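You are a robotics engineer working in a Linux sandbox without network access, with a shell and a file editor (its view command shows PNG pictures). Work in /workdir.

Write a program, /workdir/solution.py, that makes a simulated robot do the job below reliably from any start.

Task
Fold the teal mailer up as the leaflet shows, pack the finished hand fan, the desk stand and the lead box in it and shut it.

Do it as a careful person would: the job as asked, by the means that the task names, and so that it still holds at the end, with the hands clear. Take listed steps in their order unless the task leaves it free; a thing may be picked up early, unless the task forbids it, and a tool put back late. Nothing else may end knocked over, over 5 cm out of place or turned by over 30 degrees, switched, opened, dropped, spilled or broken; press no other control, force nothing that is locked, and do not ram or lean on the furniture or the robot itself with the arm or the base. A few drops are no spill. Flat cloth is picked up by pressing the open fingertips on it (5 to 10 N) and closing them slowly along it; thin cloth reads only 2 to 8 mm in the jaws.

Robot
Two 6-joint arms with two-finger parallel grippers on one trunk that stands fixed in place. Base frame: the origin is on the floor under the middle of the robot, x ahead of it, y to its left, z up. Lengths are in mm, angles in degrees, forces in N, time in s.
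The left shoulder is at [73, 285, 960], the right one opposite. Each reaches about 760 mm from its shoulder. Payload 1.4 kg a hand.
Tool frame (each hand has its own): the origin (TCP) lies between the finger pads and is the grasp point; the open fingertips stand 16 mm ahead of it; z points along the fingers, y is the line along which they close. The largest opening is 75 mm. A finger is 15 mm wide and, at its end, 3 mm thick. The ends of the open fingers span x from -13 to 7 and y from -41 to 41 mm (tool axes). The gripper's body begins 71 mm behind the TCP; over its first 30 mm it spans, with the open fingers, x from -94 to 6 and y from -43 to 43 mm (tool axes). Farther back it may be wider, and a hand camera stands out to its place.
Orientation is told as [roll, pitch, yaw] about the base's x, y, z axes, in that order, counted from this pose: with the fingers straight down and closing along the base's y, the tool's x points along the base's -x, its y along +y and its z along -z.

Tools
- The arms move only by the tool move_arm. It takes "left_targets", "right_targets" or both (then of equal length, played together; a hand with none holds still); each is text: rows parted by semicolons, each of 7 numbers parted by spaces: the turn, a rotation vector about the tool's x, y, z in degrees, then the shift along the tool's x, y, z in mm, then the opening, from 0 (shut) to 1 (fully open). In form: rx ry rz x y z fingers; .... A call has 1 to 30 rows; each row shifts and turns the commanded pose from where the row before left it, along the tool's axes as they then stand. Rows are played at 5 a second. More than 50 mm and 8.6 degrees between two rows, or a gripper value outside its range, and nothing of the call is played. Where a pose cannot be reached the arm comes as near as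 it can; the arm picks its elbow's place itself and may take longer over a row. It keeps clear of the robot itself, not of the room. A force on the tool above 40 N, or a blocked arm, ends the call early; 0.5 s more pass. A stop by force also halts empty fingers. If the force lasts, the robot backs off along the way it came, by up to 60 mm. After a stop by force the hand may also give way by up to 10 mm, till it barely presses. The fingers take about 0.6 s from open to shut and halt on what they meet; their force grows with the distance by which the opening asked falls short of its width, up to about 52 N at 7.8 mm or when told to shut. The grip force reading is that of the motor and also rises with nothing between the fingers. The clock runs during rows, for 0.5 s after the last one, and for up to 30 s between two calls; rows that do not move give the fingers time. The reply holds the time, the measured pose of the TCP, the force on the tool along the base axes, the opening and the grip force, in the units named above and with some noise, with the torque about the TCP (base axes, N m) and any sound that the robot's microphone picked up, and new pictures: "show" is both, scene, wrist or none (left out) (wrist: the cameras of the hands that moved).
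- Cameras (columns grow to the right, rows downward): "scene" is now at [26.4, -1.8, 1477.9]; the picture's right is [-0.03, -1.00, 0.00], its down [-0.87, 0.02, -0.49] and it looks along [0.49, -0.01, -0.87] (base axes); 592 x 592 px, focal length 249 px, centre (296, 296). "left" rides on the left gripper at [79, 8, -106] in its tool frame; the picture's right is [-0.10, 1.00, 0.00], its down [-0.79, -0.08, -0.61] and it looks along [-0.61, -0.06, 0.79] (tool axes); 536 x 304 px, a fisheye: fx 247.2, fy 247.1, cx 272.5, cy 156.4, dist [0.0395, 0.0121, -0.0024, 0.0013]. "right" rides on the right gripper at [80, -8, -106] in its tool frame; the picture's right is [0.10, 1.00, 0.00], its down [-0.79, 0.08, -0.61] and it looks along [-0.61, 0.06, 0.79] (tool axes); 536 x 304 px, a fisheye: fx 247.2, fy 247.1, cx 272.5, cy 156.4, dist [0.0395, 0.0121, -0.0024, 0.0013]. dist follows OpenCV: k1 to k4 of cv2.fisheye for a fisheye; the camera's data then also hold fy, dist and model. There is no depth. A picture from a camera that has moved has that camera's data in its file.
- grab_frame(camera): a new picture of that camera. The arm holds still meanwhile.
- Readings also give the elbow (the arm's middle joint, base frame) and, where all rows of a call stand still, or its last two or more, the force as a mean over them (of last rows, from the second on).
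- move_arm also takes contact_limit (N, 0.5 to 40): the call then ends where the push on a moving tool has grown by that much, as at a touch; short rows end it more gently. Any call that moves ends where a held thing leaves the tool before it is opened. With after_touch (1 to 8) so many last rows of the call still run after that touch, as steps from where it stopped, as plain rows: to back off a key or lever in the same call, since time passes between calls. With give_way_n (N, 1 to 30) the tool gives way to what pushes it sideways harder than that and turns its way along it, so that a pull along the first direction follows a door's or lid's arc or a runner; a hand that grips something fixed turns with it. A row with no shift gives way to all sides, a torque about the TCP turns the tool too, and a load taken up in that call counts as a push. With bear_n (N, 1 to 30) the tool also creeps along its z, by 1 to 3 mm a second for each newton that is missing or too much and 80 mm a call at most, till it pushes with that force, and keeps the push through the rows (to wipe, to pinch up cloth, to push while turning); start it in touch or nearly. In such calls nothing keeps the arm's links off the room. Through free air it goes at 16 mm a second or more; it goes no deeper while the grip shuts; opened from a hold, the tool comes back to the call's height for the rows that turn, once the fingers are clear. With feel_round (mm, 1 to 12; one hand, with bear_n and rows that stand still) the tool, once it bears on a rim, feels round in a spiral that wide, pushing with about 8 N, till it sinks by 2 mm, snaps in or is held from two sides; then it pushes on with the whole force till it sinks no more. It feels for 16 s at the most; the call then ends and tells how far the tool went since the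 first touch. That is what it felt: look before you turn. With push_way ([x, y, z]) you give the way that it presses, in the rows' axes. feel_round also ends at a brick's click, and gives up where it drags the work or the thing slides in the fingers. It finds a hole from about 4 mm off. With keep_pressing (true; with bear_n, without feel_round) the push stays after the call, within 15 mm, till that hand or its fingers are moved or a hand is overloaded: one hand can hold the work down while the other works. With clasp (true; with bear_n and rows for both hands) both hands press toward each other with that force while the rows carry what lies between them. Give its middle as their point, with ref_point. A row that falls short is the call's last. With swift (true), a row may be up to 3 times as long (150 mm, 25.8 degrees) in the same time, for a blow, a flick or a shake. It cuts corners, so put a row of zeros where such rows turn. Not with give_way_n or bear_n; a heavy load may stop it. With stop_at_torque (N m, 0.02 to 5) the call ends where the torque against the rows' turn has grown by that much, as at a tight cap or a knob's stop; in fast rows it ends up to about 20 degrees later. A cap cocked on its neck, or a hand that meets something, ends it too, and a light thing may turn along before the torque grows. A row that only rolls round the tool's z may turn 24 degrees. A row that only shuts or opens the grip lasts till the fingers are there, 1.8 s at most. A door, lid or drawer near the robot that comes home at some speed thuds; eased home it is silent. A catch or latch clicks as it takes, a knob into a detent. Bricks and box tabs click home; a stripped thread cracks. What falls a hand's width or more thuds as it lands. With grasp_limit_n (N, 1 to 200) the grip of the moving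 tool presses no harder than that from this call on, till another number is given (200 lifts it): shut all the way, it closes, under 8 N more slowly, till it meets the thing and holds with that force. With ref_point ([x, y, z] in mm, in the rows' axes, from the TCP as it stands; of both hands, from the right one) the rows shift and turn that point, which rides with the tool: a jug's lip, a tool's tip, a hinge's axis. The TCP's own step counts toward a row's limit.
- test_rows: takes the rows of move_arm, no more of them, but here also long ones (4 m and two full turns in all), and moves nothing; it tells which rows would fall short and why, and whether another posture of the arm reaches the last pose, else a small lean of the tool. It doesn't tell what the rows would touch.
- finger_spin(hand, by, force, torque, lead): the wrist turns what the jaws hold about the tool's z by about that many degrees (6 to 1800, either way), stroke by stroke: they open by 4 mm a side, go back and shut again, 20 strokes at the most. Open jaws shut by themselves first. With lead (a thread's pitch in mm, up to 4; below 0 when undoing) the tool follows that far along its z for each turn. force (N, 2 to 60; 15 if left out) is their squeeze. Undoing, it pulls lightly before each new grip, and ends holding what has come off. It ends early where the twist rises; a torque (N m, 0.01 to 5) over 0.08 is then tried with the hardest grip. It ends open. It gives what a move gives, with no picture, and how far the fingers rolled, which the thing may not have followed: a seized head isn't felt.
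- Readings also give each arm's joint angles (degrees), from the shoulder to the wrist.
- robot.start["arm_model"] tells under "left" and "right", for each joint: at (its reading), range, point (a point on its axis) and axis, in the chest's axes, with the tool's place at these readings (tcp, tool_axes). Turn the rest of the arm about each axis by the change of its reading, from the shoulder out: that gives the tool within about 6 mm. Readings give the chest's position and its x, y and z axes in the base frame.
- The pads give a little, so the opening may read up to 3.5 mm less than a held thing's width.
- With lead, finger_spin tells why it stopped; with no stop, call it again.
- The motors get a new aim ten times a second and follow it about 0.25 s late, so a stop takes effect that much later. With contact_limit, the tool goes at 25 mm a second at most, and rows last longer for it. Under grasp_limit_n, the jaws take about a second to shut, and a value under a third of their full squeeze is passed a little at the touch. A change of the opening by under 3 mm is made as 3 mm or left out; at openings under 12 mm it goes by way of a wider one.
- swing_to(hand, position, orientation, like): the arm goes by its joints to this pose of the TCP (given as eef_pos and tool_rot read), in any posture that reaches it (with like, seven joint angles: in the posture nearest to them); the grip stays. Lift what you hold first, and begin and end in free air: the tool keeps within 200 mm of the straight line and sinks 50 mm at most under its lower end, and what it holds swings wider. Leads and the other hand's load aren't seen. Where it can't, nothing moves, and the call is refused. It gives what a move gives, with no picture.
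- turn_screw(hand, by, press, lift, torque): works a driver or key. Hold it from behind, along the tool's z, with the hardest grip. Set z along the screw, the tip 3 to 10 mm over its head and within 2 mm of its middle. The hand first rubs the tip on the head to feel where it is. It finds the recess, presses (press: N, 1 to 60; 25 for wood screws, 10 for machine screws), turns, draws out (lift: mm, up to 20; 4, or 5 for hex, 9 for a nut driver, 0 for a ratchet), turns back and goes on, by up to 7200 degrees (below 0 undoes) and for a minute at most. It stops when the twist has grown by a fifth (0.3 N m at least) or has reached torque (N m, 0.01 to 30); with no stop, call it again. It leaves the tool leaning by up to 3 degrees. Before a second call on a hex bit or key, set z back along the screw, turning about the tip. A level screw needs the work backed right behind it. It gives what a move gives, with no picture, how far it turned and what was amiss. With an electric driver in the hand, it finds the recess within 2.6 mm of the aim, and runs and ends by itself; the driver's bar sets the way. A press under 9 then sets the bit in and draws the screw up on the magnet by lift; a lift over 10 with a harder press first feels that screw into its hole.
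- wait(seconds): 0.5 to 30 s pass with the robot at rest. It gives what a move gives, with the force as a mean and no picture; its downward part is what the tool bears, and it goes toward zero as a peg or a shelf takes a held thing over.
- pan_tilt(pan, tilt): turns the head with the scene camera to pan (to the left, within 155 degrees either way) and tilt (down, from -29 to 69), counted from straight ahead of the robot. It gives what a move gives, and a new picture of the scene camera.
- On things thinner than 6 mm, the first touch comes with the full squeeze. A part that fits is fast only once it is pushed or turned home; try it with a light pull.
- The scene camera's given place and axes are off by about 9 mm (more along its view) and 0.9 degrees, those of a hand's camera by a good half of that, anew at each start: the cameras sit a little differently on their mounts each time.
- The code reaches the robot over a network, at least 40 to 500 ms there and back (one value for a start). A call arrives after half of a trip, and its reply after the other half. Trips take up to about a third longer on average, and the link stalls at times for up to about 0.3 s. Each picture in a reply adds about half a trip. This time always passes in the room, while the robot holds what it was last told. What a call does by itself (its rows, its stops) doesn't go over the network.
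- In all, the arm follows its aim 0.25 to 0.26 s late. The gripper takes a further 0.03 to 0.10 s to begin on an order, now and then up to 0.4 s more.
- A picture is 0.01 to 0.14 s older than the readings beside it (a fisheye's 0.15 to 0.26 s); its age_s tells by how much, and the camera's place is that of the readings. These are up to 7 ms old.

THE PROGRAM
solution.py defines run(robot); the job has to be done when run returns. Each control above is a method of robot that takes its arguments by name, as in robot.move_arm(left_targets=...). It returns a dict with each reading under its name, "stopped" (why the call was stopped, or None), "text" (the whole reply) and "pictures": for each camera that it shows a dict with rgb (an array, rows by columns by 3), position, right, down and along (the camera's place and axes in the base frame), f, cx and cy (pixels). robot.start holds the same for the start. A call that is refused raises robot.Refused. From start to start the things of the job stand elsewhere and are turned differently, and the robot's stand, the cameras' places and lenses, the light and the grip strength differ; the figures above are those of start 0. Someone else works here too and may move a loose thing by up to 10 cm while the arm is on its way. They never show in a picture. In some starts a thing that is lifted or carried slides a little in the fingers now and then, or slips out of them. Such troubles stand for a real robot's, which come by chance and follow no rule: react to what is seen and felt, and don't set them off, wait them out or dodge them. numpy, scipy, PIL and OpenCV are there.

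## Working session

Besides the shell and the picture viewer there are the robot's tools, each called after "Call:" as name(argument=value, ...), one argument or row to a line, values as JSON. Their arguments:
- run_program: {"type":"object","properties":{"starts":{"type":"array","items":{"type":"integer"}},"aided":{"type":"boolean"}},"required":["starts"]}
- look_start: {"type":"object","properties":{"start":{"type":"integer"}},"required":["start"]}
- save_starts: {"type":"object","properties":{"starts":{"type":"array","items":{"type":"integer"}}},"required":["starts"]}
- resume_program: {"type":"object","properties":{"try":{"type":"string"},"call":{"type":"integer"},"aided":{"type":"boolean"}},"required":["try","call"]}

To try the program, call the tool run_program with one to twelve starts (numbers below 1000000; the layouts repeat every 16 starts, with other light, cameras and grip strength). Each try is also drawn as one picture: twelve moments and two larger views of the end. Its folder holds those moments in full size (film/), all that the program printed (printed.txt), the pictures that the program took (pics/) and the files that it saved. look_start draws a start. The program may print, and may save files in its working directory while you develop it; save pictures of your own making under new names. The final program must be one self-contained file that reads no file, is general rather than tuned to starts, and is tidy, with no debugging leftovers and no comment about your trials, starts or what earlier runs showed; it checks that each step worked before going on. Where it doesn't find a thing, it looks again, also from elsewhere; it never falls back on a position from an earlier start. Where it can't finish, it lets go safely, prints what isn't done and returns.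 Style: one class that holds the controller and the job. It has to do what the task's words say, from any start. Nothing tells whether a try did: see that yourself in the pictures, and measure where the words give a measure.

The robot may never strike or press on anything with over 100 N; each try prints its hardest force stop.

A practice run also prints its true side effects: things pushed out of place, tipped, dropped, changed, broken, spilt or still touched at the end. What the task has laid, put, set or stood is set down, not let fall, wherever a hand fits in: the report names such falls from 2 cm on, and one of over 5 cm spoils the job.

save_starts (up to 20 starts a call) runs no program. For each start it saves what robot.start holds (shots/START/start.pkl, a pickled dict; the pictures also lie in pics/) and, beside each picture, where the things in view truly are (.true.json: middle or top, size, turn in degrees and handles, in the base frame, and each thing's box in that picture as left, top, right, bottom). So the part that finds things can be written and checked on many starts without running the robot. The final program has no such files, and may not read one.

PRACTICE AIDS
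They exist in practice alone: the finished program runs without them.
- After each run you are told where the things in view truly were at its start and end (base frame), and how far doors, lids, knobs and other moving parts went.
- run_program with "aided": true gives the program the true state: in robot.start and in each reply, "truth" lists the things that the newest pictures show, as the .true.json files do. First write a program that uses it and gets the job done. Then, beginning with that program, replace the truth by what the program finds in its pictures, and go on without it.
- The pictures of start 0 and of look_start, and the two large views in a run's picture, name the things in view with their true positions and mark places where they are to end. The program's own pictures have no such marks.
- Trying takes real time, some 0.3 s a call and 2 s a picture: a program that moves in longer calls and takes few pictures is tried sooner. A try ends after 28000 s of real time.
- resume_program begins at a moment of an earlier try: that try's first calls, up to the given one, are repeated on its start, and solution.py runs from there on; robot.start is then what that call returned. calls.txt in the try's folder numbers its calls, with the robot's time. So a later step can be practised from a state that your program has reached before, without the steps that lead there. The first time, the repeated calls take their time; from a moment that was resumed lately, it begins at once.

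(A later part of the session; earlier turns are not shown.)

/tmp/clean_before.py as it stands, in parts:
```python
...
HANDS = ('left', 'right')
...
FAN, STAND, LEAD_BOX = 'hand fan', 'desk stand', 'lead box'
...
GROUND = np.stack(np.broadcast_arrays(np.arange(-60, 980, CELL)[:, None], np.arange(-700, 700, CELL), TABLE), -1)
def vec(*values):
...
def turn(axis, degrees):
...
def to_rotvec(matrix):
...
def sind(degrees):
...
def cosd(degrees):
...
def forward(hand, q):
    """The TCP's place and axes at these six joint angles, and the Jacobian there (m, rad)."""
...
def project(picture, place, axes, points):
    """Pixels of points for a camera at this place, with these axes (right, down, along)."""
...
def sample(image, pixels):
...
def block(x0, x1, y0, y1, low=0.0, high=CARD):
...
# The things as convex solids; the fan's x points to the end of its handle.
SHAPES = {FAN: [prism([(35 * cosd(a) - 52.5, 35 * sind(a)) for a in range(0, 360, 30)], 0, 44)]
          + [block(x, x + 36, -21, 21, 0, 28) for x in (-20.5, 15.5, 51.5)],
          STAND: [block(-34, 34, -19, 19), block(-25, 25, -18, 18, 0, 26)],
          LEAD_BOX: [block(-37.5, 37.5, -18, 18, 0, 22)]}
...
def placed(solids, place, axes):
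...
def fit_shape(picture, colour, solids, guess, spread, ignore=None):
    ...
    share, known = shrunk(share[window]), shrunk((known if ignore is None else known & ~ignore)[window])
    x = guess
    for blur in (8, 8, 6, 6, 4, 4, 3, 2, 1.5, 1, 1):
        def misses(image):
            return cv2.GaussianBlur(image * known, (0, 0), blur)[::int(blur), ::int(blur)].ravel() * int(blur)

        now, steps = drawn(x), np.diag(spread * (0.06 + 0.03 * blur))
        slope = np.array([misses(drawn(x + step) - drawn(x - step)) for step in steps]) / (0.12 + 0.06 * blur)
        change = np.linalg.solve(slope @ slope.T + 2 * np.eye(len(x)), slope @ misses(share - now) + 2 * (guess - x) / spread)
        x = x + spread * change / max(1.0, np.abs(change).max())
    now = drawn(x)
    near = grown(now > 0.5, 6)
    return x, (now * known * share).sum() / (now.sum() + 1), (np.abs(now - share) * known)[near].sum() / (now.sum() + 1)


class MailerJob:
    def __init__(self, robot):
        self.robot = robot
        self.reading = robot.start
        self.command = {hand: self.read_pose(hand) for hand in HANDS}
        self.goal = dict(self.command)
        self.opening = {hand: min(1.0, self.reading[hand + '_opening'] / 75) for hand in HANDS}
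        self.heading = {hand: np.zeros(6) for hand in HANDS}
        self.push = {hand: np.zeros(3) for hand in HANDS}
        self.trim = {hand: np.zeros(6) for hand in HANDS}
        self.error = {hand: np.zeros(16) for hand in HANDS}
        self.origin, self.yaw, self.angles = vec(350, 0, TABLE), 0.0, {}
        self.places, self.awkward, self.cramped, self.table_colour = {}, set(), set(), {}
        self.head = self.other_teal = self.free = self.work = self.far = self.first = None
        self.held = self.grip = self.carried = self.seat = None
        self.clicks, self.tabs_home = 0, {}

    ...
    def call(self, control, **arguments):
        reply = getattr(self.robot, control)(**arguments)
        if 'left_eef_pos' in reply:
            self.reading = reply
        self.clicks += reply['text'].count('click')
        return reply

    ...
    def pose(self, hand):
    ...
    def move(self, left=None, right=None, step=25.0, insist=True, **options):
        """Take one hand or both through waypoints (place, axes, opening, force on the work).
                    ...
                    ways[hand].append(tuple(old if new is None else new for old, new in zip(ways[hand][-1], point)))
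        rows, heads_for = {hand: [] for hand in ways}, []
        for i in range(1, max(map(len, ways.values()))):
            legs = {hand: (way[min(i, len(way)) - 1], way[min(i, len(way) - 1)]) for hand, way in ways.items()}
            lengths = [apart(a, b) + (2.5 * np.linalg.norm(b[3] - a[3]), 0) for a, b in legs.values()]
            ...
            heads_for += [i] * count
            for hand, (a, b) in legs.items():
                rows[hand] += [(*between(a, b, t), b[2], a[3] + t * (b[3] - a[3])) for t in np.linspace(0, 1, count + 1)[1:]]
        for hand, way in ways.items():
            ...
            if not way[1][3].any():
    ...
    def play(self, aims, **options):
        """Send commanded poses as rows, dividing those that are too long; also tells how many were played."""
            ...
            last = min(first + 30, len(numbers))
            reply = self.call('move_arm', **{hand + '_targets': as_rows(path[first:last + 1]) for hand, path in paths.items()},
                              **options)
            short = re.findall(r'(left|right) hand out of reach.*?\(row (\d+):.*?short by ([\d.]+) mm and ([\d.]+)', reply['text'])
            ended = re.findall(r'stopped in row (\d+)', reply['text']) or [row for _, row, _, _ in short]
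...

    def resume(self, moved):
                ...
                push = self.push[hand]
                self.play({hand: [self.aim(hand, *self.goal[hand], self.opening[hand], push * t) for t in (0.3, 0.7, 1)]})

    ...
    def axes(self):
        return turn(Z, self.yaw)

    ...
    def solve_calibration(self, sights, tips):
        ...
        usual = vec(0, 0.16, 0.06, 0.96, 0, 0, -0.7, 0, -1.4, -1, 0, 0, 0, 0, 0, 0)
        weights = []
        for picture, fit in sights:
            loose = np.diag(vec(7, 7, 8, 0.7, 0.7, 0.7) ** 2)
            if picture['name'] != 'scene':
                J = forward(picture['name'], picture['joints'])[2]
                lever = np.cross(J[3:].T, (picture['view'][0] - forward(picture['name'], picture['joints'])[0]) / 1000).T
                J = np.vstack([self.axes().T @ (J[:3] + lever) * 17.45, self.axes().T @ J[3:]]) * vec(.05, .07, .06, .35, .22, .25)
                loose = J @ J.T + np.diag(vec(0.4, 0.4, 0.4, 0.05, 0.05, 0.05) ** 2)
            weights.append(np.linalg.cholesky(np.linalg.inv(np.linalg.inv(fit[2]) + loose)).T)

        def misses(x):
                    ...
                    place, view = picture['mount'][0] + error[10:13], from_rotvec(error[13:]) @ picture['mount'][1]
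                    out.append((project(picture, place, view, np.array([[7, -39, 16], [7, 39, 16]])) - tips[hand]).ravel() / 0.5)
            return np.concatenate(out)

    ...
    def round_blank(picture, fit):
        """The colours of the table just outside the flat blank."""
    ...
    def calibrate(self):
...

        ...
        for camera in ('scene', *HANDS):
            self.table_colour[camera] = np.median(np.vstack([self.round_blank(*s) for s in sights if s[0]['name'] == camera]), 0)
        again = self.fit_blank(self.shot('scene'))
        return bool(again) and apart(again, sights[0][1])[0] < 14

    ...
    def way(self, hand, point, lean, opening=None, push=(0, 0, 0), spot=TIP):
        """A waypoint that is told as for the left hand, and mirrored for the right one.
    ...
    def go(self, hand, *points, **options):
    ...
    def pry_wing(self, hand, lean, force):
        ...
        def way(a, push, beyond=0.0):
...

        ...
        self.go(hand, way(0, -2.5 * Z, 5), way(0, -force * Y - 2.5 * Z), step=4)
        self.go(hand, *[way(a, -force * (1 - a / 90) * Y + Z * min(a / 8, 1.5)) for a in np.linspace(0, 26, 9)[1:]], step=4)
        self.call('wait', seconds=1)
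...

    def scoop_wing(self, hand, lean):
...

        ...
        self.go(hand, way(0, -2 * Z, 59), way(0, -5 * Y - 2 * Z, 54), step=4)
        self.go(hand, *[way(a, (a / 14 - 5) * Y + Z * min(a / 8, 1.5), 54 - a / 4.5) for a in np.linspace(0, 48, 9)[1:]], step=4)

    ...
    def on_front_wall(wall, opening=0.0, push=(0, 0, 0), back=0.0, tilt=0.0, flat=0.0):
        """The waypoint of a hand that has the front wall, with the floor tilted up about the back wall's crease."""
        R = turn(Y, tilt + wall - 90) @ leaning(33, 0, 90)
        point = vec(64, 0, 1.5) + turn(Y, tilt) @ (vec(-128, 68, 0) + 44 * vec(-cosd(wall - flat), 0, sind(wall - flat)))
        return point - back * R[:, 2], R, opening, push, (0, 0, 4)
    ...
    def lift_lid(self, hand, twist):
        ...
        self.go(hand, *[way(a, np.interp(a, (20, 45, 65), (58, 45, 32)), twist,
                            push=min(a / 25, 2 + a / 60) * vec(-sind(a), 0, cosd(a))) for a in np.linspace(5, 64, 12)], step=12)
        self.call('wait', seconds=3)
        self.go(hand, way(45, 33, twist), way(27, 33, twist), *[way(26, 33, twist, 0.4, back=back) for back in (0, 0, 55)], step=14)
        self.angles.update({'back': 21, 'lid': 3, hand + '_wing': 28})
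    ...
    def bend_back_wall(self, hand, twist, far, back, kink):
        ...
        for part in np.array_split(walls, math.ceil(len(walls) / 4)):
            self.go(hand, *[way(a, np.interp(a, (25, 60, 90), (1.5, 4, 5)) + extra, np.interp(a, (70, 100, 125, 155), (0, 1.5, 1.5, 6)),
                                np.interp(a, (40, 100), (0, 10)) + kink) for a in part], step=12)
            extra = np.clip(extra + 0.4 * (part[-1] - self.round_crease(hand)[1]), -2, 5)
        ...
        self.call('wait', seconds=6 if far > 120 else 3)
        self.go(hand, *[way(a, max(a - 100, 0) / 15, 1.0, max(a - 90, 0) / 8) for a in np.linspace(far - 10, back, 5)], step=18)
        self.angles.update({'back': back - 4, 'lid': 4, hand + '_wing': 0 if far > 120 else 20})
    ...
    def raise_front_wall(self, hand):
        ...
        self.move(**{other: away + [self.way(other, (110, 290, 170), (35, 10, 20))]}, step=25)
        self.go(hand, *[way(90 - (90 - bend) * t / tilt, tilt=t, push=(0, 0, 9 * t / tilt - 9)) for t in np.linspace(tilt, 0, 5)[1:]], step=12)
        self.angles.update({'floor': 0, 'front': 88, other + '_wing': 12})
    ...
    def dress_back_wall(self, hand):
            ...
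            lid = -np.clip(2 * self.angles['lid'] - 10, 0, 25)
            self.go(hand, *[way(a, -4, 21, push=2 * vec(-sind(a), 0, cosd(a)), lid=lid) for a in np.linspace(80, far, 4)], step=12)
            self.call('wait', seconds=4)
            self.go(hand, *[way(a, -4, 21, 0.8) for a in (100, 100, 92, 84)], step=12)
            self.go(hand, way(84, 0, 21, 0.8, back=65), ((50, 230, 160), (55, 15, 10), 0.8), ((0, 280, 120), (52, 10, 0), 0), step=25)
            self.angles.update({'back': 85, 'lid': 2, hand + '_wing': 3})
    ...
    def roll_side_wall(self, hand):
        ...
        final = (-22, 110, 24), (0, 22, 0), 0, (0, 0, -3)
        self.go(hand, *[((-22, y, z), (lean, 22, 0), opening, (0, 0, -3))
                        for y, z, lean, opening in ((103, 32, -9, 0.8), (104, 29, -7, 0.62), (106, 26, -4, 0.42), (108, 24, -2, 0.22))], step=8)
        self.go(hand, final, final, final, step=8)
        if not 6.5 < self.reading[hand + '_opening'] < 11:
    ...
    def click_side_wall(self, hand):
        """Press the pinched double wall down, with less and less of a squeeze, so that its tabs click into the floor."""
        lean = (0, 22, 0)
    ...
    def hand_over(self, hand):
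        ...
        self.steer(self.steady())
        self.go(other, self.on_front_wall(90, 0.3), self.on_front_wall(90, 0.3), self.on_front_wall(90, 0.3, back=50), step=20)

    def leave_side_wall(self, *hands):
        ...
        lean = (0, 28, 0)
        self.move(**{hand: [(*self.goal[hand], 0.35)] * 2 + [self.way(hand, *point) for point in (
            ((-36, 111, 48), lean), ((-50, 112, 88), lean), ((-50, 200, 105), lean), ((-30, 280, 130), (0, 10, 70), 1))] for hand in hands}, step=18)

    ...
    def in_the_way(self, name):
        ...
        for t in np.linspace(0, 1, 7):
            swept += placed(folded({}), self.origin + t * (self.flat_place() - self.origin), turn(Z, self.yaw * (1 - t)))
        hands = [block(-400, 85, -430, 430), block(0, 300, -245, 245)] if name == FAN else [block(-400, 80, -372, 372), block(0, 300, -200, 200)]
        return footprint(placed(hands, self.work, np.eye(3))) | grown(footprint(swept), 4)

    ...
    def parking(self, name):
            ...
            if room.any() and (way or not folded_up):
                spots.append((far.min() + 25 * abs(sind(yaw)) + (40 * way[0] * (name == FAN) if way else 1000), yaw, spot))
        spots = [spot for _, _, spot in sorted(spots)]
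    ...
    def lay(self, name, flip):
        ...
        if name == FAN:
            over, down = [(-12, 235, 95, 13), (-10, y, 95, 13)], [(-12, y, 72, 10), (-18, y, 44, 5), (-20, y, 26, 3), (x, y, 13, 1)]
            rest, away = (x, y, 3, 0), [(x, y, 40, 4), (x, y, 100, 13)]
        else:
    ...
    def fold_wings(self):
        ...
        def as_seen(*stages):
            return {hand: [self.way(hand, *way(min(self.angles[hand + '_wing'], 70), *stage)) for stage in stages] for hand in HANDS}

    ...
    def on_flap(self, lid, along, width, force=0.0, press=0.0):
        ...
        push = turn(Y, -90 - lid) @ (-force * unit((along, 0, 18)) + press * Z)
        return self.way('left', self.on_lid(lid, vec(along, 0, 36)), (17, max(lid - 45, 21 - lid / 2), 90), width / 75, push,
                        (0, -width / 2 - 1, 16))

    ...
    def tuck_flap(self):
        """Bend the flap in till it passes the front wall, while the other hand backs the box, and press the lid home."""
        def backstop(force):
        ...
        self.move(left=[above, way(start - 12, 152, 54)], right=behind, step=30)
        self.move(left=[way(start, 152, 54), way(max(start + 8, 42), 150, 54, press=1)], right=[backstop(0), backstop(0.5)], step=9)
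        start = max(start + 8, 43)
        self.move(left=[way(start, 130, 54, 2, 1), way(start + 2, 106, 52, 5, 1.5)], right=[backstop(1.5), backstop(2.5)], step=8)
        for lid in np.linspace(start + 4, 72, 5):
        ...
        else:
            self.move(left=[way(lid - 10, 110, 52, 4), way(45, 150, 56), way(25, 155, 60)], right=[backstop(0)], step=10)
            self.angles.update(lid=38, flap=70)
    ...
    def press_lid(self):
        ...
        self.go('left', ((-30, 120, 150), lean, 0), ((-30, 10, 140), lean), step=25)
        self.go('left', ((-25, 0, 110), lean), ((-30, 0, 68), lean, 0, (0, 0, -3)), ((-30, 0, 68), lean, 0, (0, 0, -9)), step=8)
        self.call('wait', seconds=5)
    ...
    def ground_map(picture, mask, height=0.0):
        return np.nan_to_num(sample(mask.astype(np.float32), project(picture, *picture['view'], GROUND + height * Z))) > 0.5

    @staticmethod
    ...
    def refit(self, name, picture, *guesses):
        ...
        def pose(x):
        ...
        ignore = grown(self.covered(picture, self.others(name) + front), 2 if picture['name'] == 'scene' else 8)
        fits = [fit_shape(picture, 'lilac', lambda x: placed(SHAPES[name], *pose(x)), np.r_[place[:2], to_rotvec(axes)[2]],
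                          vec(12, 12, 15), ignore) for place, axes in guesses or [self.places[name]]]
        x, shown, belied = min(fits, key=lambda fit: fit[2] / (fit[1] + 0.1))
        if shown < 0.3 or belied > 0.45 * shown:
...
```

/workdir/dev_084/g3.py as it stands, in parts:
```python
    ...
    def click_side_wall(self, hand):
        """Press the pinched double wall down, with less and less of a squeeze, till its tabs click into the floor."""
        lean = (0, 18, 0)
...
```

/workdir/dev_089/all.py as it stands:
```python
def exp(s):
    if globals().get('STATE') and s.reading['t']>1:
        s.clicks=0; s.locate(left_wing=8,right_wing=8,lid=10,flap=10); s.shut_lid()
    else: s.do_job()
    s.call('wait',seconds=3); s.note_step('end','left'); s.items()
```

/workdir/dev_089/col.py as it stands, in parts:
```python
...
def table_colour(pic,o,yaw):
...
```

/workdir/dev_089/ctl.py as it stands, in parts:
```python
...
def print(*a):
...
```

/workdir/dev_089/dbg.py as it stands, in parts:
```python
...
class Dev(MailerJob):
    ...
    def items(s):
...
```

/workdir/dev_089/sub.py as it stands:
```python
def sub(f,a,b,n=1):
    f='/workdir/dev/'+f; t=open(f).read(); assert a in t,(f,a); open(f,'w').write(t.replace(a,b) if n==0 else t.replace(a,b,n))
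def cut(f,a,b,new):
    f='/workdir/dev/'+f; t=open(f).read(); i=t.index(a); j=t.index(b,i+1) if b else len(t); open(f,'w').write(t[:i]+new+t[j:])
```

```bash
cd /workdir; cat > /tmp/wrap.py <<'E'
import re
def brk(f,start,*ats):
    """break the line that begins with `start` before each text in ats, aligned under the innermost open bracket"""
    p='/workdir/dev/'+f; L=open(p).read().split('\n')
    idx=[i for i,l in enumerate(L) if l.strip().startswith(start) and len(l)>120]
    assert len(idx)==1,(f,start,idx)
    line=L[idx[0]]; out=[]; stack=[]; 
    for at in ats:
        k=line.index(at); head=line[:k].rstrip()
        q=None
        for j,c in enumerate(head):
            if q:
                if c==q:q=None
            elif c in '\'"': q=c
            elif c in '([{': stack.append(j+1)
            elif c in ')]}' and stack: stack.pop()
        ind=stack[-1] if stack else len(head)-len(head.lstrip())
        out.append(head); line=' '*ind+line[k:]
    out.append(line); L[idx[0]:idx[0]+1]=out
    for o in out:
        if len(o)>120: print('still long',f,o)
    open(p,'w').write('\n'.join(L))
brk('g0.py','change = np.linalg.solve','slope @ misses')
brk('g1.py','rows[hand] += [','for t in')
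brk('g1.py',"reply = self.call('move_arm'",'for hand, path')
brk('g1.py',"short = re.findall","reply['text']")
brk('g1.py',"self.play({hand: [self.aim",'for t in')
brk('g2.py',"self.go(hand, *[way(a, -force",'for a in')
brk('g2.py',"self.go(hand, *[way(a, (a / 14",'for a in')
brk('g2.py',"point = vec(64, 0, 1.5) + turn",'+ 44 * vec')
brk('g2.py',"self.go(hand, way(45, 33",'*[way(26')
brk('g2.py',"self.go(hand, *[way(a, max(a - 100",'for a in')
brk('g3.py',"self.go(hand, *[way(90 - (90",'for t in')
brk('g3.py',"self.go(hand, *[way(a, -4, 21, push",'for a in')
brk('g3.py',"self.go(hand, way(84, 0, 21",'((0, 280')
brk('g3.py',"self.go(other, self.on_front_wall(90, 0.3)",'self.on_front_wall(90, 0.3, back')
brk('g4.py',"swept += placed",'turn(Z, self.yaw')
brk('g4.py',"spots.append((far.min()",'yaw, spot))')
brk('g5.py',"return {hand: [self.way(hand, *way(min",'for hand in HANDS')
brk('g5.py',"self.move(left=[way(start, 152",'right=[')
brk('g5.py',"self.move(left=[way(start, 130",'right=[')
brk('g5.py',"self.move(left=[way(lid - 10",'right=[')
brk('g5.py',"self.go('left', ((-25, 0, 110)",'((-30, 0, 68), lean, 0, (0, 0, -9))')
exec(open('/workdir/dev/sub.py').read())
sub('g1.py',"""                                              for hand, path in paths.items()},
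                              **options)""","""XX""") if 0 else None
sub('g1.py',"""                lever = np.cross(J[3:].T, (picture['view'][0] - forward(picture['name'], picture['joints'])[0]) / 1000).T
                J = np.vstack([self.axes().T @ (J[:3] + lever) * 17.45, self.axes().T @ J[3:]]) * vec(.05, .07, .06, .35, .22, .25)
""","""                lever = np.cross(J[3:].T, (picture['view'][0] - tcp) / 1000).T
                J = np.vstack([self.axes().T @ (J[:3] + lever) * 17.45, self.axes().T @ J[3:]]) * scatter
""")
sub('g1.py',"J = forward(picture['name'], picture['joints'])[2]","tcp, _, J = forward(picture['name'], picture['joints'])")
sub('g1.py',"        weights = []\n","        scatter, weights = vec(0.05, 0.07, 0.06, 0.35, 0.22, 0.25), []\n")
sub('g1.py',"""                    out.append((project(picture, place, view, np.array([[7, -39, 16], [7, 39, 16]])) - tips[hand]).ravel() / 0.5)
""","""                    pixels = project(picture, place, view, np.array([[7, -39, 16], [7, 39, 16]]))
                    out.append((pixels - tips[hand]).ravel() / 0.5)
""")
sub('g1.py',"""            self.table_colour[camera] = np.median(np.vstack([self.round_blank(*s) for s in sights if s[0]['name'] == camera]), 0)
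""","""            found = [self.round_blank(*sight) for sight in sights if sight[0]['name'] == camera]
            self.table_colour[camera] = np.median(np.vstack(found), 0)
""")
sub('g2.py',"""push=min(a / 25, 2 + a / 60) * vec(-sind(a), 0, cosd(a))) for a in np.linspace(5, 64, 12)], step=12)""","""push=min(a / 25, 2 + a / 60) * vec(-sind(a), 0, cosd(a)))
                        for a in np.linspace(5, 64, 12)], step=12)""")
sub('g2.py',"""(1.5, 4, 5)) + extra, np.interp(a, (70, 100, 125, 155), (0, 1.5, 1.5, 6)),""","""(1.5, 4, 5)) + extra,
                                np.interp(a, (70, 100, 125, 155), (0, 1.5, 1.5, 6)),""")
sub('g3.py',"""        self.go(hand, *[((-22, y, z), (lean, 22, 0), opening, (0, 0, -3))
                        for y, z, lean, opening in ((103, 32, -9, 0.8), (104, 29, -7, 0.62), (106, 26, -4, 0.42), (108, 24, -2, 0.22))], step=8)
""","""        closing = (103, 32, -9, 0.8), (104, 29, -7, 0.62), (106, 26, -4, 0.42), (108, 24, -2, 0.22)
        self.go(hand, *[((-22, y, z), (out, 22, 0), opening, (0, 0, -3)) for y, z, out, opening in closing], step=8)
""")
sub('g3.py','"""Press the pinched double wall down, with less and less of a squeeze, so that its tabs click into the floor."""','"""Press the pinched double wall down, with less and less of a squeeze, till its tabs click into the floor."""')
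sub('g3.py',"""        self.move(**{hand: [(*self.goal[hand], 0.35)] * 2 + [self.way(hand, *point) for point in (
            ((-36, 111, 48), lean), ((-50, 112, 88), lean), ((-50, 200, 105), lean), ((-30, 280, 130), (0, 10, 70), 1))] for hand in hands}, step=18)""","""        away = ((-36, 111, 48), lean), ((-50, 112, 88), lean), ((-50, 200, 105), lean), ((-30, 280, 130), (0, 10, 70), 1)
        self.move(**{hand: [(*self.goal[hand], 0.35)] * 2 + [self.way(hand, *point) for point in away]
                     for hand in hands}, step=18)""".replace("""        away = ((-36, 111, 48), lean), ((-50, 112, 88), lean), ((-50, 200, 105), lean), ((-30, 280, 130), (0, 10, 70), 1)""","""        away = [((-36, 111, 48), lean), ((-50, 112, 88), lean), ((-50, 200, 105), lean),
                ((-30, 280, 130), (0, 10, 70), 1)]"""))
sub('g4.py',"""        hands = [block(-400, 85, -430, 430), block(0, 300, -245, 245)] if name == FAN else [block(-400, 80, -372, 372), block(0, 300, -200, 200)]
""","""        ahead, wide, narrow = (85, 430, 245) if name == FAN else (80, 372, 200)
        hands = [block(-400, ahead, -wide, wide), block(0, 300, -narrow, narrow)]
""")
sub('g4.py',"""            over, down = [(-12, 235, 95, 13), (-10, y, 95, 13)], [(-12, y, 72, 10), (-18, y, 44, 5), (-20, y, 26, 3), (x, y, 13, 1)]
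""","""            over = [(-12, 235, 95, 13), (-10, y, 95, 13)]
            down = [(-12, y, 72, 10), (-18, y, 44, 5), (-20, y, 26, 3), (x, y, 13, 1)]
""")
sub('g5.py',"""(17, max(lid - 45, 21 - lid / 2), 90), width / 75, push,
                        (0, -width / 2 - 1, 16))""","""(17, max(lid - 45, 21 - lid / 2), 90),
                        width / 75, push, (0, -width / 2 - 1, 16))""")
sub('g5.py','"""Bend the flap in till it passes the front wall, while the other hand backs the box, and press the lid home."""','"""Bend the flap in till it passes the front wall, and press the lid home; the other hand backs the box."""')
sub('g6.py',"""        return np.nan_to_num(sample(mask.astype(np.float32), project(picture, *picture['view'], GROUND + height * Z))) > 0.5
""","""        pixels = project(picture, *picture['view'], GROUND + height * Z)
        return np.nan_to_num(sample(mask.astype(np.float32), pixels)) > 0.5
""")
sub('g6.py',"""placed(SHAPES[name], *pose(x)), np.r_[place[:2], to_rotvec(axes)[2]],
                          vec(12, 12, 15), ignore) for place, axes in guesses or [self.places[name]]]""","""placed(SHAPES[name], *pose(x)),
                          np.r_[place[:2], to_rotvec(axes)[2]], vec(12, 12, 15), ignore)
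                for place, axes in guesses or [self.places[name]]]""")
E
rm -rf dev_092; cp -r dev dev_092; python3 /tmp/wrap.py; python3 dev/final.py /tmp/clean.py; awk 'length>120' /tmp/clean.py; diff /tmp/clean_before.py /tmp/clean.py | grep '^>' | cut -c1-125
```

```text
unused methods set() unused attrs set()
unknown self. set()
unused top set()
1839 lines; longest [120, 120, 120, 120, 120] over 120: 0
>         change = np.linalg.solve(slope @ slope.T + 2 * np.eye(len(x)),
>                                  slope @ misses(share - now) + 2 * (guess - x) / spread)
>                 rows[hand] += [(*between(a, b, t), b[2], a[3] + t * (b[3] - a[3]))
>                                for t in np.linspace(0, 1, count + 1)[1:]]
>             reply = self.call('move_arm', **{hand + '_targets': as_rows(path[first:last + 1])
>                                              for hand, path in paths.items()},
>             short = re.findall(r'(left|right) hand out of reach.*?\(row (\d+):.*?short by ([\d.]+) mm and ([\d.]+)',
>                                reply['text'])
>                 self.play({hand: [self.aim(hand, *self.goal[hand], self.opening[hand], push * t)
>                                   for t in (0.3, 0.7, 1)]})
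>         scatter, weights = vec(0.05, 0.07, 0.06, 0.35, 0.22, 0.25), []
>                 tcp, _, J = forward(picture['name'], picture['joints'])
>                 lever = np.cross(J[3:].T, (picture['view'][0] - tcp) / 1000).T
>                 J = np.vstack([self.axes().T @ (J[:3] + lever) * 17.45, self.axes().T @ J[3:]]) * scatter
>                     pixels = project(picture, place, view, np.array([[7, -39, 16], [7, 39, 16]]))
>                     out.append((pixels - tips[hand]).ravel() / 0.5)
>             found = [self.round_blank(*sight) for sight in sights if sight[0]['name'] == camera]
>             self.table_colour[camera] = np.median(np.vstack(found), 0)
>         self.go(hand, *[way(a, -force * (1 - a / 90) * Y + Z * min(a / 8, 1.5))
>                         for a in np.linspace(0, 26, 9)[1:]], step=4)
>         self.go(hand, *[way(a, (a / 14 - 5) * Y + Z * min(a / 8, 1.5), 54 - a / 4.5)
>                         for a in np.linspace(0, 48, 9)[1:]], step=4)
>         point = vec(64, 0, 1.5) + turn(Y, tilt) @ (vec(-128, 68, 0)
>                                                    + 44 * vec(-cosd(wall - flat), 0, sind(wall - flat)))
>                             push=min(a / 25, 2 + a / 60) * vec(-sind(a), 0, cosd(a)))
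>                         for a in np.linspace(5, 64, 12)], step=12)
>         self.go(hand, way(45, 33, twist), way(27, 33, twist),
>                 *[way(26, 33, twist, 0.4, back=back) for back in (0, 0, 55)], step=14)
>             self.go(hand, *[way(a, np.interp(a, (25, 60, 90), (1.5, 4, 5)) + extra,
>                                 np.interp(a, (70, 100, 125, 155), (0, 1.5, 1.5, 6)),
>         self.go(hand, *[way(a, max(a - 100, 0) / 15, 1.0, max(a - 90, 0) / 8)
>                         for a in np.linspace(far - 10, back, 5)], step=18)
>         self.go(hand, *[way(90 - (90 - bend) * t / tilt, tilt=t, push=(0, 0, 9 * t / tilt - 9))
>                         for t in np.linspace(tilt, 0, 5)[1:]], step=12)
>             self.go(hand, *[way(a, -4, 21, push=2 * vec(-sind(a), 0, cosd(a)), lid=lid)
>                             for a in np.linspace(80, far, 4)], step=12)
>             self.go(hand, way(84, 0, 21, 0.8, back=65), ((50, 230, 160), (55, 15, 10), 0.8),
>                     ((0, 280, 120), (52, 10, 0), 0), step=25)
>         closing = (103, 32, -9, 0.8), (104, 29, -7, 0.62), (106, 26, -4, 0.42), (108, 24, -2, 0.22)
>         self.go(hand, *[((-22, y, z), (out, 22, 0), opening, (0, 0, -3)) for y, z, out, opening in closing], step=8)
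>         """Press the pinched double wall down, with less and less of a squeeze, till its tabs click into the floor."""
>         self.go(other, self.on_front_wall(90, 0.3), self.on_front_wall(90, 0.3),
>                 self.on_front_wall(90, 0.3, back=50), step=20)
>         away = [((-36, 111, 48), lean), ((-50, 112, 88), lean), ((-50, 200, 105), lean),
>                 ((-30, 280, 130), (0, 10, 70), 1)]
>         self.move(**{hand: [(*self.goal[hand], 0.35)] * 2 + [self.way(hand, *point) for point in away]
>                      for hand in hands}, step=18)
>             swept += placed(folded({}), self.origin + t * (self.flat_place() - self.origin),
>                             turn(Z, self.yaw * (1 - t)))
>         ahead, wide, narrow = (85, 430, 245) if name == FAN else (80, 372, 200)
>         hands = [block(-400, ahead, -wide, wide), block(0, 300, -narrow, narrow)]
>                 spots.append((far.min() + 25 * abs(sind(yaw)) + (40 * way[0] * (name == FAN) if way else 1000),
>                               yaw, spot))
>             over = [(-12, 235, 95, 13), (-10, y, 95, 13)]
>             down = [(-12, y, 72, 10), (-18, y, 44, 5), (-20, y, 26, 3), (x, y, 13, 1)]
>             return {hand: [self.way(hand, *way(min(self.angles[hand + '_wing'], 70), *stage)) for stage in stages]
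>                     for hand in HANDS}
>         return self.way('left', self.on_lid(lid, vec(along, 0, 36)), (17, max(lid - 45, 21 - lid / 2), 90),
>                         width / 75, push, (0, -width / 2 - 1, 16))
>         """Bend the flap in till it passes the front wall, and press the lid home; the other hand backs the box."""
>         self.move(left=[way(start, 152, 54), way(max(start + 8, 42), 150, 54, press=1)],
>                   right=[backstop(0), backstop(0.5)], step=9)
>         self.move(left=[way(start, 130, 54, 2, 1), way(start + 2, 106, 52, 5, 1.5)],
>                   right=[backstop(1.5), backstop(2.5)], step=8)
>             self.move(left=[way(lid - 10, 110, 52, 4), way(45, 150, 56), way(25, 155, 60)],
>                       right=[backstop(0)], step=10)
>         self.go('left', ((-25, 0, 110), lean), ((-30, 0, 68), lean, 0, (0, 0, -3)),
>                 ((-30, 0, 68), lean, 0, (0, 0, -9)), step=8)
>         pixels = project(picture, *picture['view'], GROUND + height * Z)
>         return np.nan_to_num(sample(mask.astype(np.float32), pixels)) > 0.5
>         fits = [fit_shape(picture, 'lilac', lambda x: placed(SHAPES[name], *pose(x)),
>                           np.r_[place[:2], to_rotvec(axes)[2]], vec(12, 12, 15), ignore)
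>                 for place, axes in guesses or [self.places[name]]]
```

```bash
cd /workdir; python3 dev/mock.py | tail -3 | cut -c1-200; python3 dev/mk.py all.py; cat dev/res.sh dev/retry.sh
```

```text
right 45 375 485 {'lift_lid': (-9, 219), 'bend_back_wall': (-1, 35), 'leave_side_wall': (31, 14, 9.2, 'block', 'tf', [-18.0, -99.0, 60.0]), 'lay': (19, 136, 0.0, 'f-root', 'fw', [-17.0, -2.0, 26.0]), 
#!/bin/bash
# res.sh NNN : outcome of each start
for d in /workdir/runs/$1_start*; do echo "== ${d##*/}"; grep -E "BAD|EXC|Stopped|mailer is" $d/log.txt | cut -c1-110; grep -E "\] end:" $d/log.txt | sed -E 's/.*\| box/box/; s/ (low|row|liw|riw|lwt|rwt|lfe|rfe|lbe|rbe)=[-0-9]+//g' | cut -c1-150; done
#!/bin/bash
for d in /workdir/runs/$1_start*; do f=$d/log.txt; c(){ grep -cE "$1" $f; }
echo "${d##*/} aside $(c '^aside') slid $(c '\] slid') pried $(c 'pried') scoop $(c 'scooped') again $(c 'wing again') back $(c '\] back:') half $(c 'half up') dress $(c '\] dress:') press $(c 'pressed [0-9]') top $(c 'on top') take $(c '\] shut:') over $(c '\] over:') side $(c 'side wall:') flap $(c '\] flap:') wings $(c '\] wings:') in $(c '\] in:') A $(c '\] A:') 40N $(c 'at 40 N') reach $(c 'out of reach')"; done
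```

Call:
run_program(
  starts=[29,36,39,41,42,43,44,45,46,47,48,49],
  aided=true,
)

```text
start 29: the program ran to its end; ended at 901 s after 426 calls; force stops 0; side effects: none; picture: runs/093_start29/film.png
truly, at the start (base frame, mm): teal mailer middle [353.0, 143.0, 741.0], turned -79.0 degrees; finished hand fan middle [528.0, 488.0, 762.0], turned 8.0 degrees; teal mailer inside top [357.0, 144.0, 743.0], turned -79.0 degrees; desk stand middle [396.0, -185.0, 753.0], turned -11.0 degrees; lead box middle [501.0, -160.0, 751.0], turned 47.0 degrees; teal mailer left outer wall middle [325.0, 287.0, 741.0], turned to 0.0 degrees (shut 90.0, open 0.0); teal mailer left wall top middle [319.0, 322.0, 741.0], turned to 0.0 degrees (shut 90.0, open 0.0); teal mailer left front ear middle [233.0, 262.0, 741.0], turned to -0.0 degrees (shut 90.0, open 0.0); teal mailer left inner wall middle [312.0, 357.0, 741.0], turned to 0.0 degrees (shut 90.0, open 0.0); teal mailer left back ear middle [420.0, 297.0, 741.0], turned to 0.0 degrees (shut 90.0, open 0.0); teal mailer front wall middle [258.0, 125.0, 741.0], turned to 0.0 degrees (shut 90.0, open 0.0); folded orange t-shirt middle [410.0, -424.0, 769.0], turned -89.0 degrees; folded orange t-shirt middle [416.0, -432.0, 749.0], turned -91.0 degrees; teal mailer back wall middle [448.0, 162.0, 741.0], turned to -0.0 degrees (shut 90.0, open 0.0); teal mailer left lid wing middle [518.0, 304.0, 741.0], turned to 0.0 degrees (shut 90.0, open 0.0); teal mailer lid middle [541.0, 179.0, 741.0], turned to -0.0 degrees (shut 90.0, open 0.0)
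truly, at the end (base frame, mm): folded orange t-shirt middle [408.0, -428.0, 769.0], turned -90.0 degrees; folded orange t-shirt middle [415.0, -433.0, 749.0], turned -92.0 degrees; black charging lead middle [329.0, 713.0, 742.0]; teal mailer right wall top middle [415.0, -129.0, 807.0], turned to 83.3 degrees (shut 90.0, open 0.0); teal mailer right outer wall middle [415.0, -132.0, 774.0], turned to 89.6 degrees (shut 90.0, open 0.0); teal mailer right inner wall middle [415.0, -125.0, 775.0], turned to 96.0 degrees (shut 90.0, open 0.0); narrow black plug middle [451.0, 688.0, 745.0], turned -90.0 degrees; teal mailer left wall top middle [403.0, 91.0, 807.0], turned to 81.6 degrees (shut 90.0, open 0.0); teal mailer left outer wall middle [403.0, 95.0, 774.0], turned to 89.6 degrees (shut 90.0, open 0.0); teal mailer left inner wall middle [404.0, 88.0, 775.0], turned to 97.7 degrees (shut 90.0, open 0.0)
truly, parts that move: teal mailer left outer wall turns from 90 (shut) to 0 (open) degrees: 0 at the start, -0.3 to 90.5 on the way, 89.6 at the end; teal mailer left wall top turns from 90 (shut) to 0 (open) degrees: 0 at the start, 0 to 88.9 on the way, 81.6 at the end; teal mailer left front ear turns from 90 (shut) to 0 (open) degrees: -0 at the start, -0 to 89.6 on the way, 89.6 at the end; teal mailer left inner wall turns from 90 (shut) to 0 (open) degrees: 0 at the start, 0 to 111.5 on the way, 97.7 at the end; teal mailer left back ear turns from 90 (shut) to 0 (open) degrees: 0 at the start, -35.6 to 162.2 on the way, 89.6 at the end; teal mailer front wall turns from 90 (shut) to 0 (open) degrees: 0 at the start, 0 to 108.2 on the way, 89.2 at the end; teal mailer back wall turns from 90 (shut) to 0 (open) degrees: -0 at the start, -0 to 92.1 on the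 way, 90.9 at the end; teal mailer left lid wing turns from 90 (shut) to 0 (open) degrees: 0 at the start, 0 to 116.7 on the way, 89.1 at the end

start 36: the program ran to its end; ended at 860 s after 453 calls; force stops 0; side effects: none; picture: runs/093_start36/film.png
truly, at the start (base frame, mm): teal mailer middle [324.0, 43.0, 741.0], turned -94.0 degrees; finished hand fan middle [546.0, 307.0, 762.0], turned 34.0 degrees; teal mailer inside top [328.0, 43.0, 743.0], turned -94.0 degrees; desk stand middle [421.0, -282.0, 753.0], turned 1.0 degrees; lead box middle [651.0, -131.0, 751.0], turned -96.0 degrees; teal mailer left outer wall middle [333.0, 189.0, 741.0], turned to 0.0 degrees (shut 90.0, open 0.0); teal mailer left wall top middle [335.0, 225.0, 741.0], turned to 0.0 degrees (shut 90.0, open 0.0); teal mailer left inner wall middle [338.0, 260.0, 741.0], turned to 0.0 degrees (shut 90.0, open 0.0); teal mailer left back ear middle [428.0, 176.0, 741.0], turned to 0.0 degrees (shut 90.0, open 0.0); teal mailer left front ear middle [238.0, 188.0, 741.0], turned to -0.0 degrees (shut 90.0, open 0.0); teal mailer right wall top middle [312.0, -138.0, 741.0], turned to 0.0 degrees (shut 90.0, open 0.0); teal mailer right outer wall middle [315.0, -102.0, 741.0], turned to 0.0 degrees (shut 90.0, open 0.0); teal mailer right inner wall middle [310.0, -173.0, 741.0], turned to 0.0 degrees (shut 90.0, open 0.0); teal mailer right front ear middle [220.0, -89.0, 741.0], turned to -0.0 degrees (shut 90.0, open 0.0); teal mailer back wall middle [420.0, 37.0, 741.0], turned to -0.0 degrees (shut 90.0, open 0.0); teal mailer right back ear middle [410.0, -101.0, 741.0], turned to 0.0 degrees (shut 90.0, open 0.0)
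truly, at the end (base frame, mm): folded orange t-shirt middle [410.0, -524.0, 769.0], turned -89.0 degrees; folded orange t-shirt middle [416.0, -532.0, 749.0], turned -91.0 degrees; black charging lead middle [329.0, 613.0, 742.0]; narrow black plug middle [451.0, 588.0, 745.0], turned -90.0 degrees; wide black plug middle [452.0, 636.0, 745.0], turned -90.0 degrees; teal mailer right wall top middle [416.0, -127.0, 807.0], turned to 82.9 degrees (shut 90.0, open 0.0); teal mailer right outer wall middle [416.0, -130.0, 774.0], turned to 89.6 degrees (shut 90.0, open 0.0); teal mailer right inner wall middle [416.0, -123.0, 775.0], turned to 96.4 degrees (shut 90.0, open 0.0); teal mailer left wall top middle [413.0, 94.0, 807.0], turned to 79.7 degrees (shut 90.0, open 0.0); teal mailer left outer wall middle [413.0, 97.0, 774.0], turned to 89.7 degrees (shut 90.0, open 0.0); teal mailer left inner wall middle [413.0, 90.0, 776.0], turned to 99.6 degrees (shut 90.0, open 0.0); pink and blue fan jig middle [599.0, 593.0, 770.0], turned -90.0 degrees
truly, parts that move: teal mailer left outer wall turns from 90 (shut) to 0 (open) degrees: 0 at the start, -0.1 to 90.4 on the way, 89.7 at the end; teal mailer left wall top turns from 90 (shut) to 0 (open) degrees: 0 at the start, 0 to 89.2 on the way, 79.7 at the end; teal mailer left inner wall turns from 90 (shut) to 0 (open) degrees: 0 at the start, 0 to 110.7 on the way, 99.6 at the end; teal mailer left back ear turns from 90 (shut) to 0 (open) degrees: 0 at the start, -28.7 to 161.8 on the way, 89.6 at the end; teal mailer left front ear turns from 90 (shut) to 0 (open) degrees: -0 at the start, -0 to 162.8 on the way, 89.6 at the end; teal mailer right wall top turns from 90 (shut) to 0 (open) degrees: 0 at the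 start, 0 to 90 on the way, 82.9 at the end; teal mailer right outer wall turns from 90 (shut) to 0 (open) degrees: 0 at the start, 0 to 90.6 on the way, 89.6 at the end; teal mailer right inner wall turns from 90 (shut) to 0 (open) degrees: 0 at the start, 0 to 112.6 on the way, 96.4 at the end

start 39: the program ran to its end; ended at 943 s after 517 calls; force stops 1, the hardest at 40 N; side effects: none; picture: runs/093_start39/film.png
truly, at the start (base frame, mm): teal mailer middle [418.0, 53.0, 741.0], turned -109.0 degrees; finished hand fan middle [584.0, 278.0, 762.0], turned 148.0 degrees; teal mailer inside top [422.0, 52.0, 743.0], turned -109.0 degrees; desk stand middle [567.0, -212.0, 753.0], turned 3.0 degrees; lead box middle [363.0, -275.0, 751.0], turned 17.0 degrees; teal mailer front wall middle [327.0, 84.0, 741.0], turned to 0.0 degrees (shut 90.0, open 0.0); teal mailer left front ear middle [373.0, 215.0, 741.0], turned to -0.0 degrees (shut 90.0, open 0.0); teal mailer right inner wall middle [348.0, -153.0, 741.0], turned to 0.0 degrees (shut 90.0, open 0.0); teal mailer right front ear middle [283.0, -47.0, 741.0], turned to -0.0 degrees (shut 90.0, open 0.0); teal mailer right wall top middle [359.0, -119.0, 741.0], turned to 0.0 degrees (shut 90.0, open 0.0); teal mailer right outer wall middle [371.0, -85.0, 741.0], turned to 0.0 degrees (shut 90.0, open 0.0); teal mailer left outer wall middle [466.0, 191.0, 741.0], turned to 0.0 degrees (shut 90.0, open 0.0); teal mailer left wall top middle [477.0, 225.0, 741.0], turned to 0.0 degrees (shut 90.0, open 0.0); teal mailer back wall middle [510.0, 22.0, 741.0], turned to -0.0 degrees (shut 90.0, open 0.0); teal mailer right back ear middle [463.0, -109.0, 741.0], turned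 to 0.0 degrees (shut 90.0, open 0.0); teal mailer left inner wall middle [489.0, 258.0, 741.0], turned to 0.0 degrees (shut 90.0, open 0.0)
truly, at the end (base frame, mm): teal mailer middle [485.0, -44.0, 741.0], turned -128.0 degrees; finished hand fan middle [468.0, -32.0, 765.0], turned -126.0 degrees; folded orange t-shirt middle [460.0, -524.0, 769.0], turned -89.0 degrees; black charging lead middle [379.0, 613.0, 742.0]; folded orange t-shirt middle [466.0, -532.0, 749.0], turned -91.0 degrees; narrow black plug middle [501.0, 588.0, 745.0], turned -90.0 degrees; teal mailer right wall top middle [417.0, -131.0, 807.0], turned to 85.1 degrees (shut 90.0, open 0.0); teal mailer right lid wing middle [418.0, -122.0, 815.0], turned to 88.4 degrees (shut 90.0, open 0.0); teal mailer right outer wall middle [415.0, -134.0, 774.0], turned to 89.6 degrees (shut 90.0, open 0.0); teal mailer right inner wall middle [419.0, -128.0, 775.0], turned to 94.2 degrees (shut 90.0, open 0.0); wide black plug middle [502.0, 636.0, 745.0], turned -90.0 degrees
truly, parts that move: teal mailer front wall turns from 90 (shut) to 0 (open) degrees: 0 at the start, 0 to 108.3 on the way, 91 at the end; teal mailer left front ear turns from 90 (shut) to 0 (open) degrees: -0 at the start, -0 to 168.6 on the way, 89.6 at the end; teal mailer right inner wall turns from 90 (shut) to 0 (open) degrees: 0 at the start, 0 to 113.2 on the way, 94.2 at the end; teal mailer right front ear turns from 90 (shut) to 0 (open) degrees: -0 at the start, -0 to 172 on the way, 89.6 at the end; teal mailer right wall top turns from 90 (shut) to 0 (open) degrees: 0 at the start, 0 to 98 on the way, 85.1 at the end; teal mailer right outer wall turns from 90 (shut) to 0 (open) degrees: 0 at the start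, 0 to 90.4 on the way, 89.6 at the end; teal mailer left outer wall turns from 90 (shut) to 0 (open) degrees: 0 at the start, -3 to 90.6 on the way, 89.7 at the end; teal mailer left wall top turns from 90 (shut) to 0 (open) degrees: 0 at the start, 0 to 88.7 on the way, 80.6 at the end

start 41: the program ran to its end; ended at 770 s after 430 calls; force stops 0; side effects: none; picture: runs/093_start41/film.png
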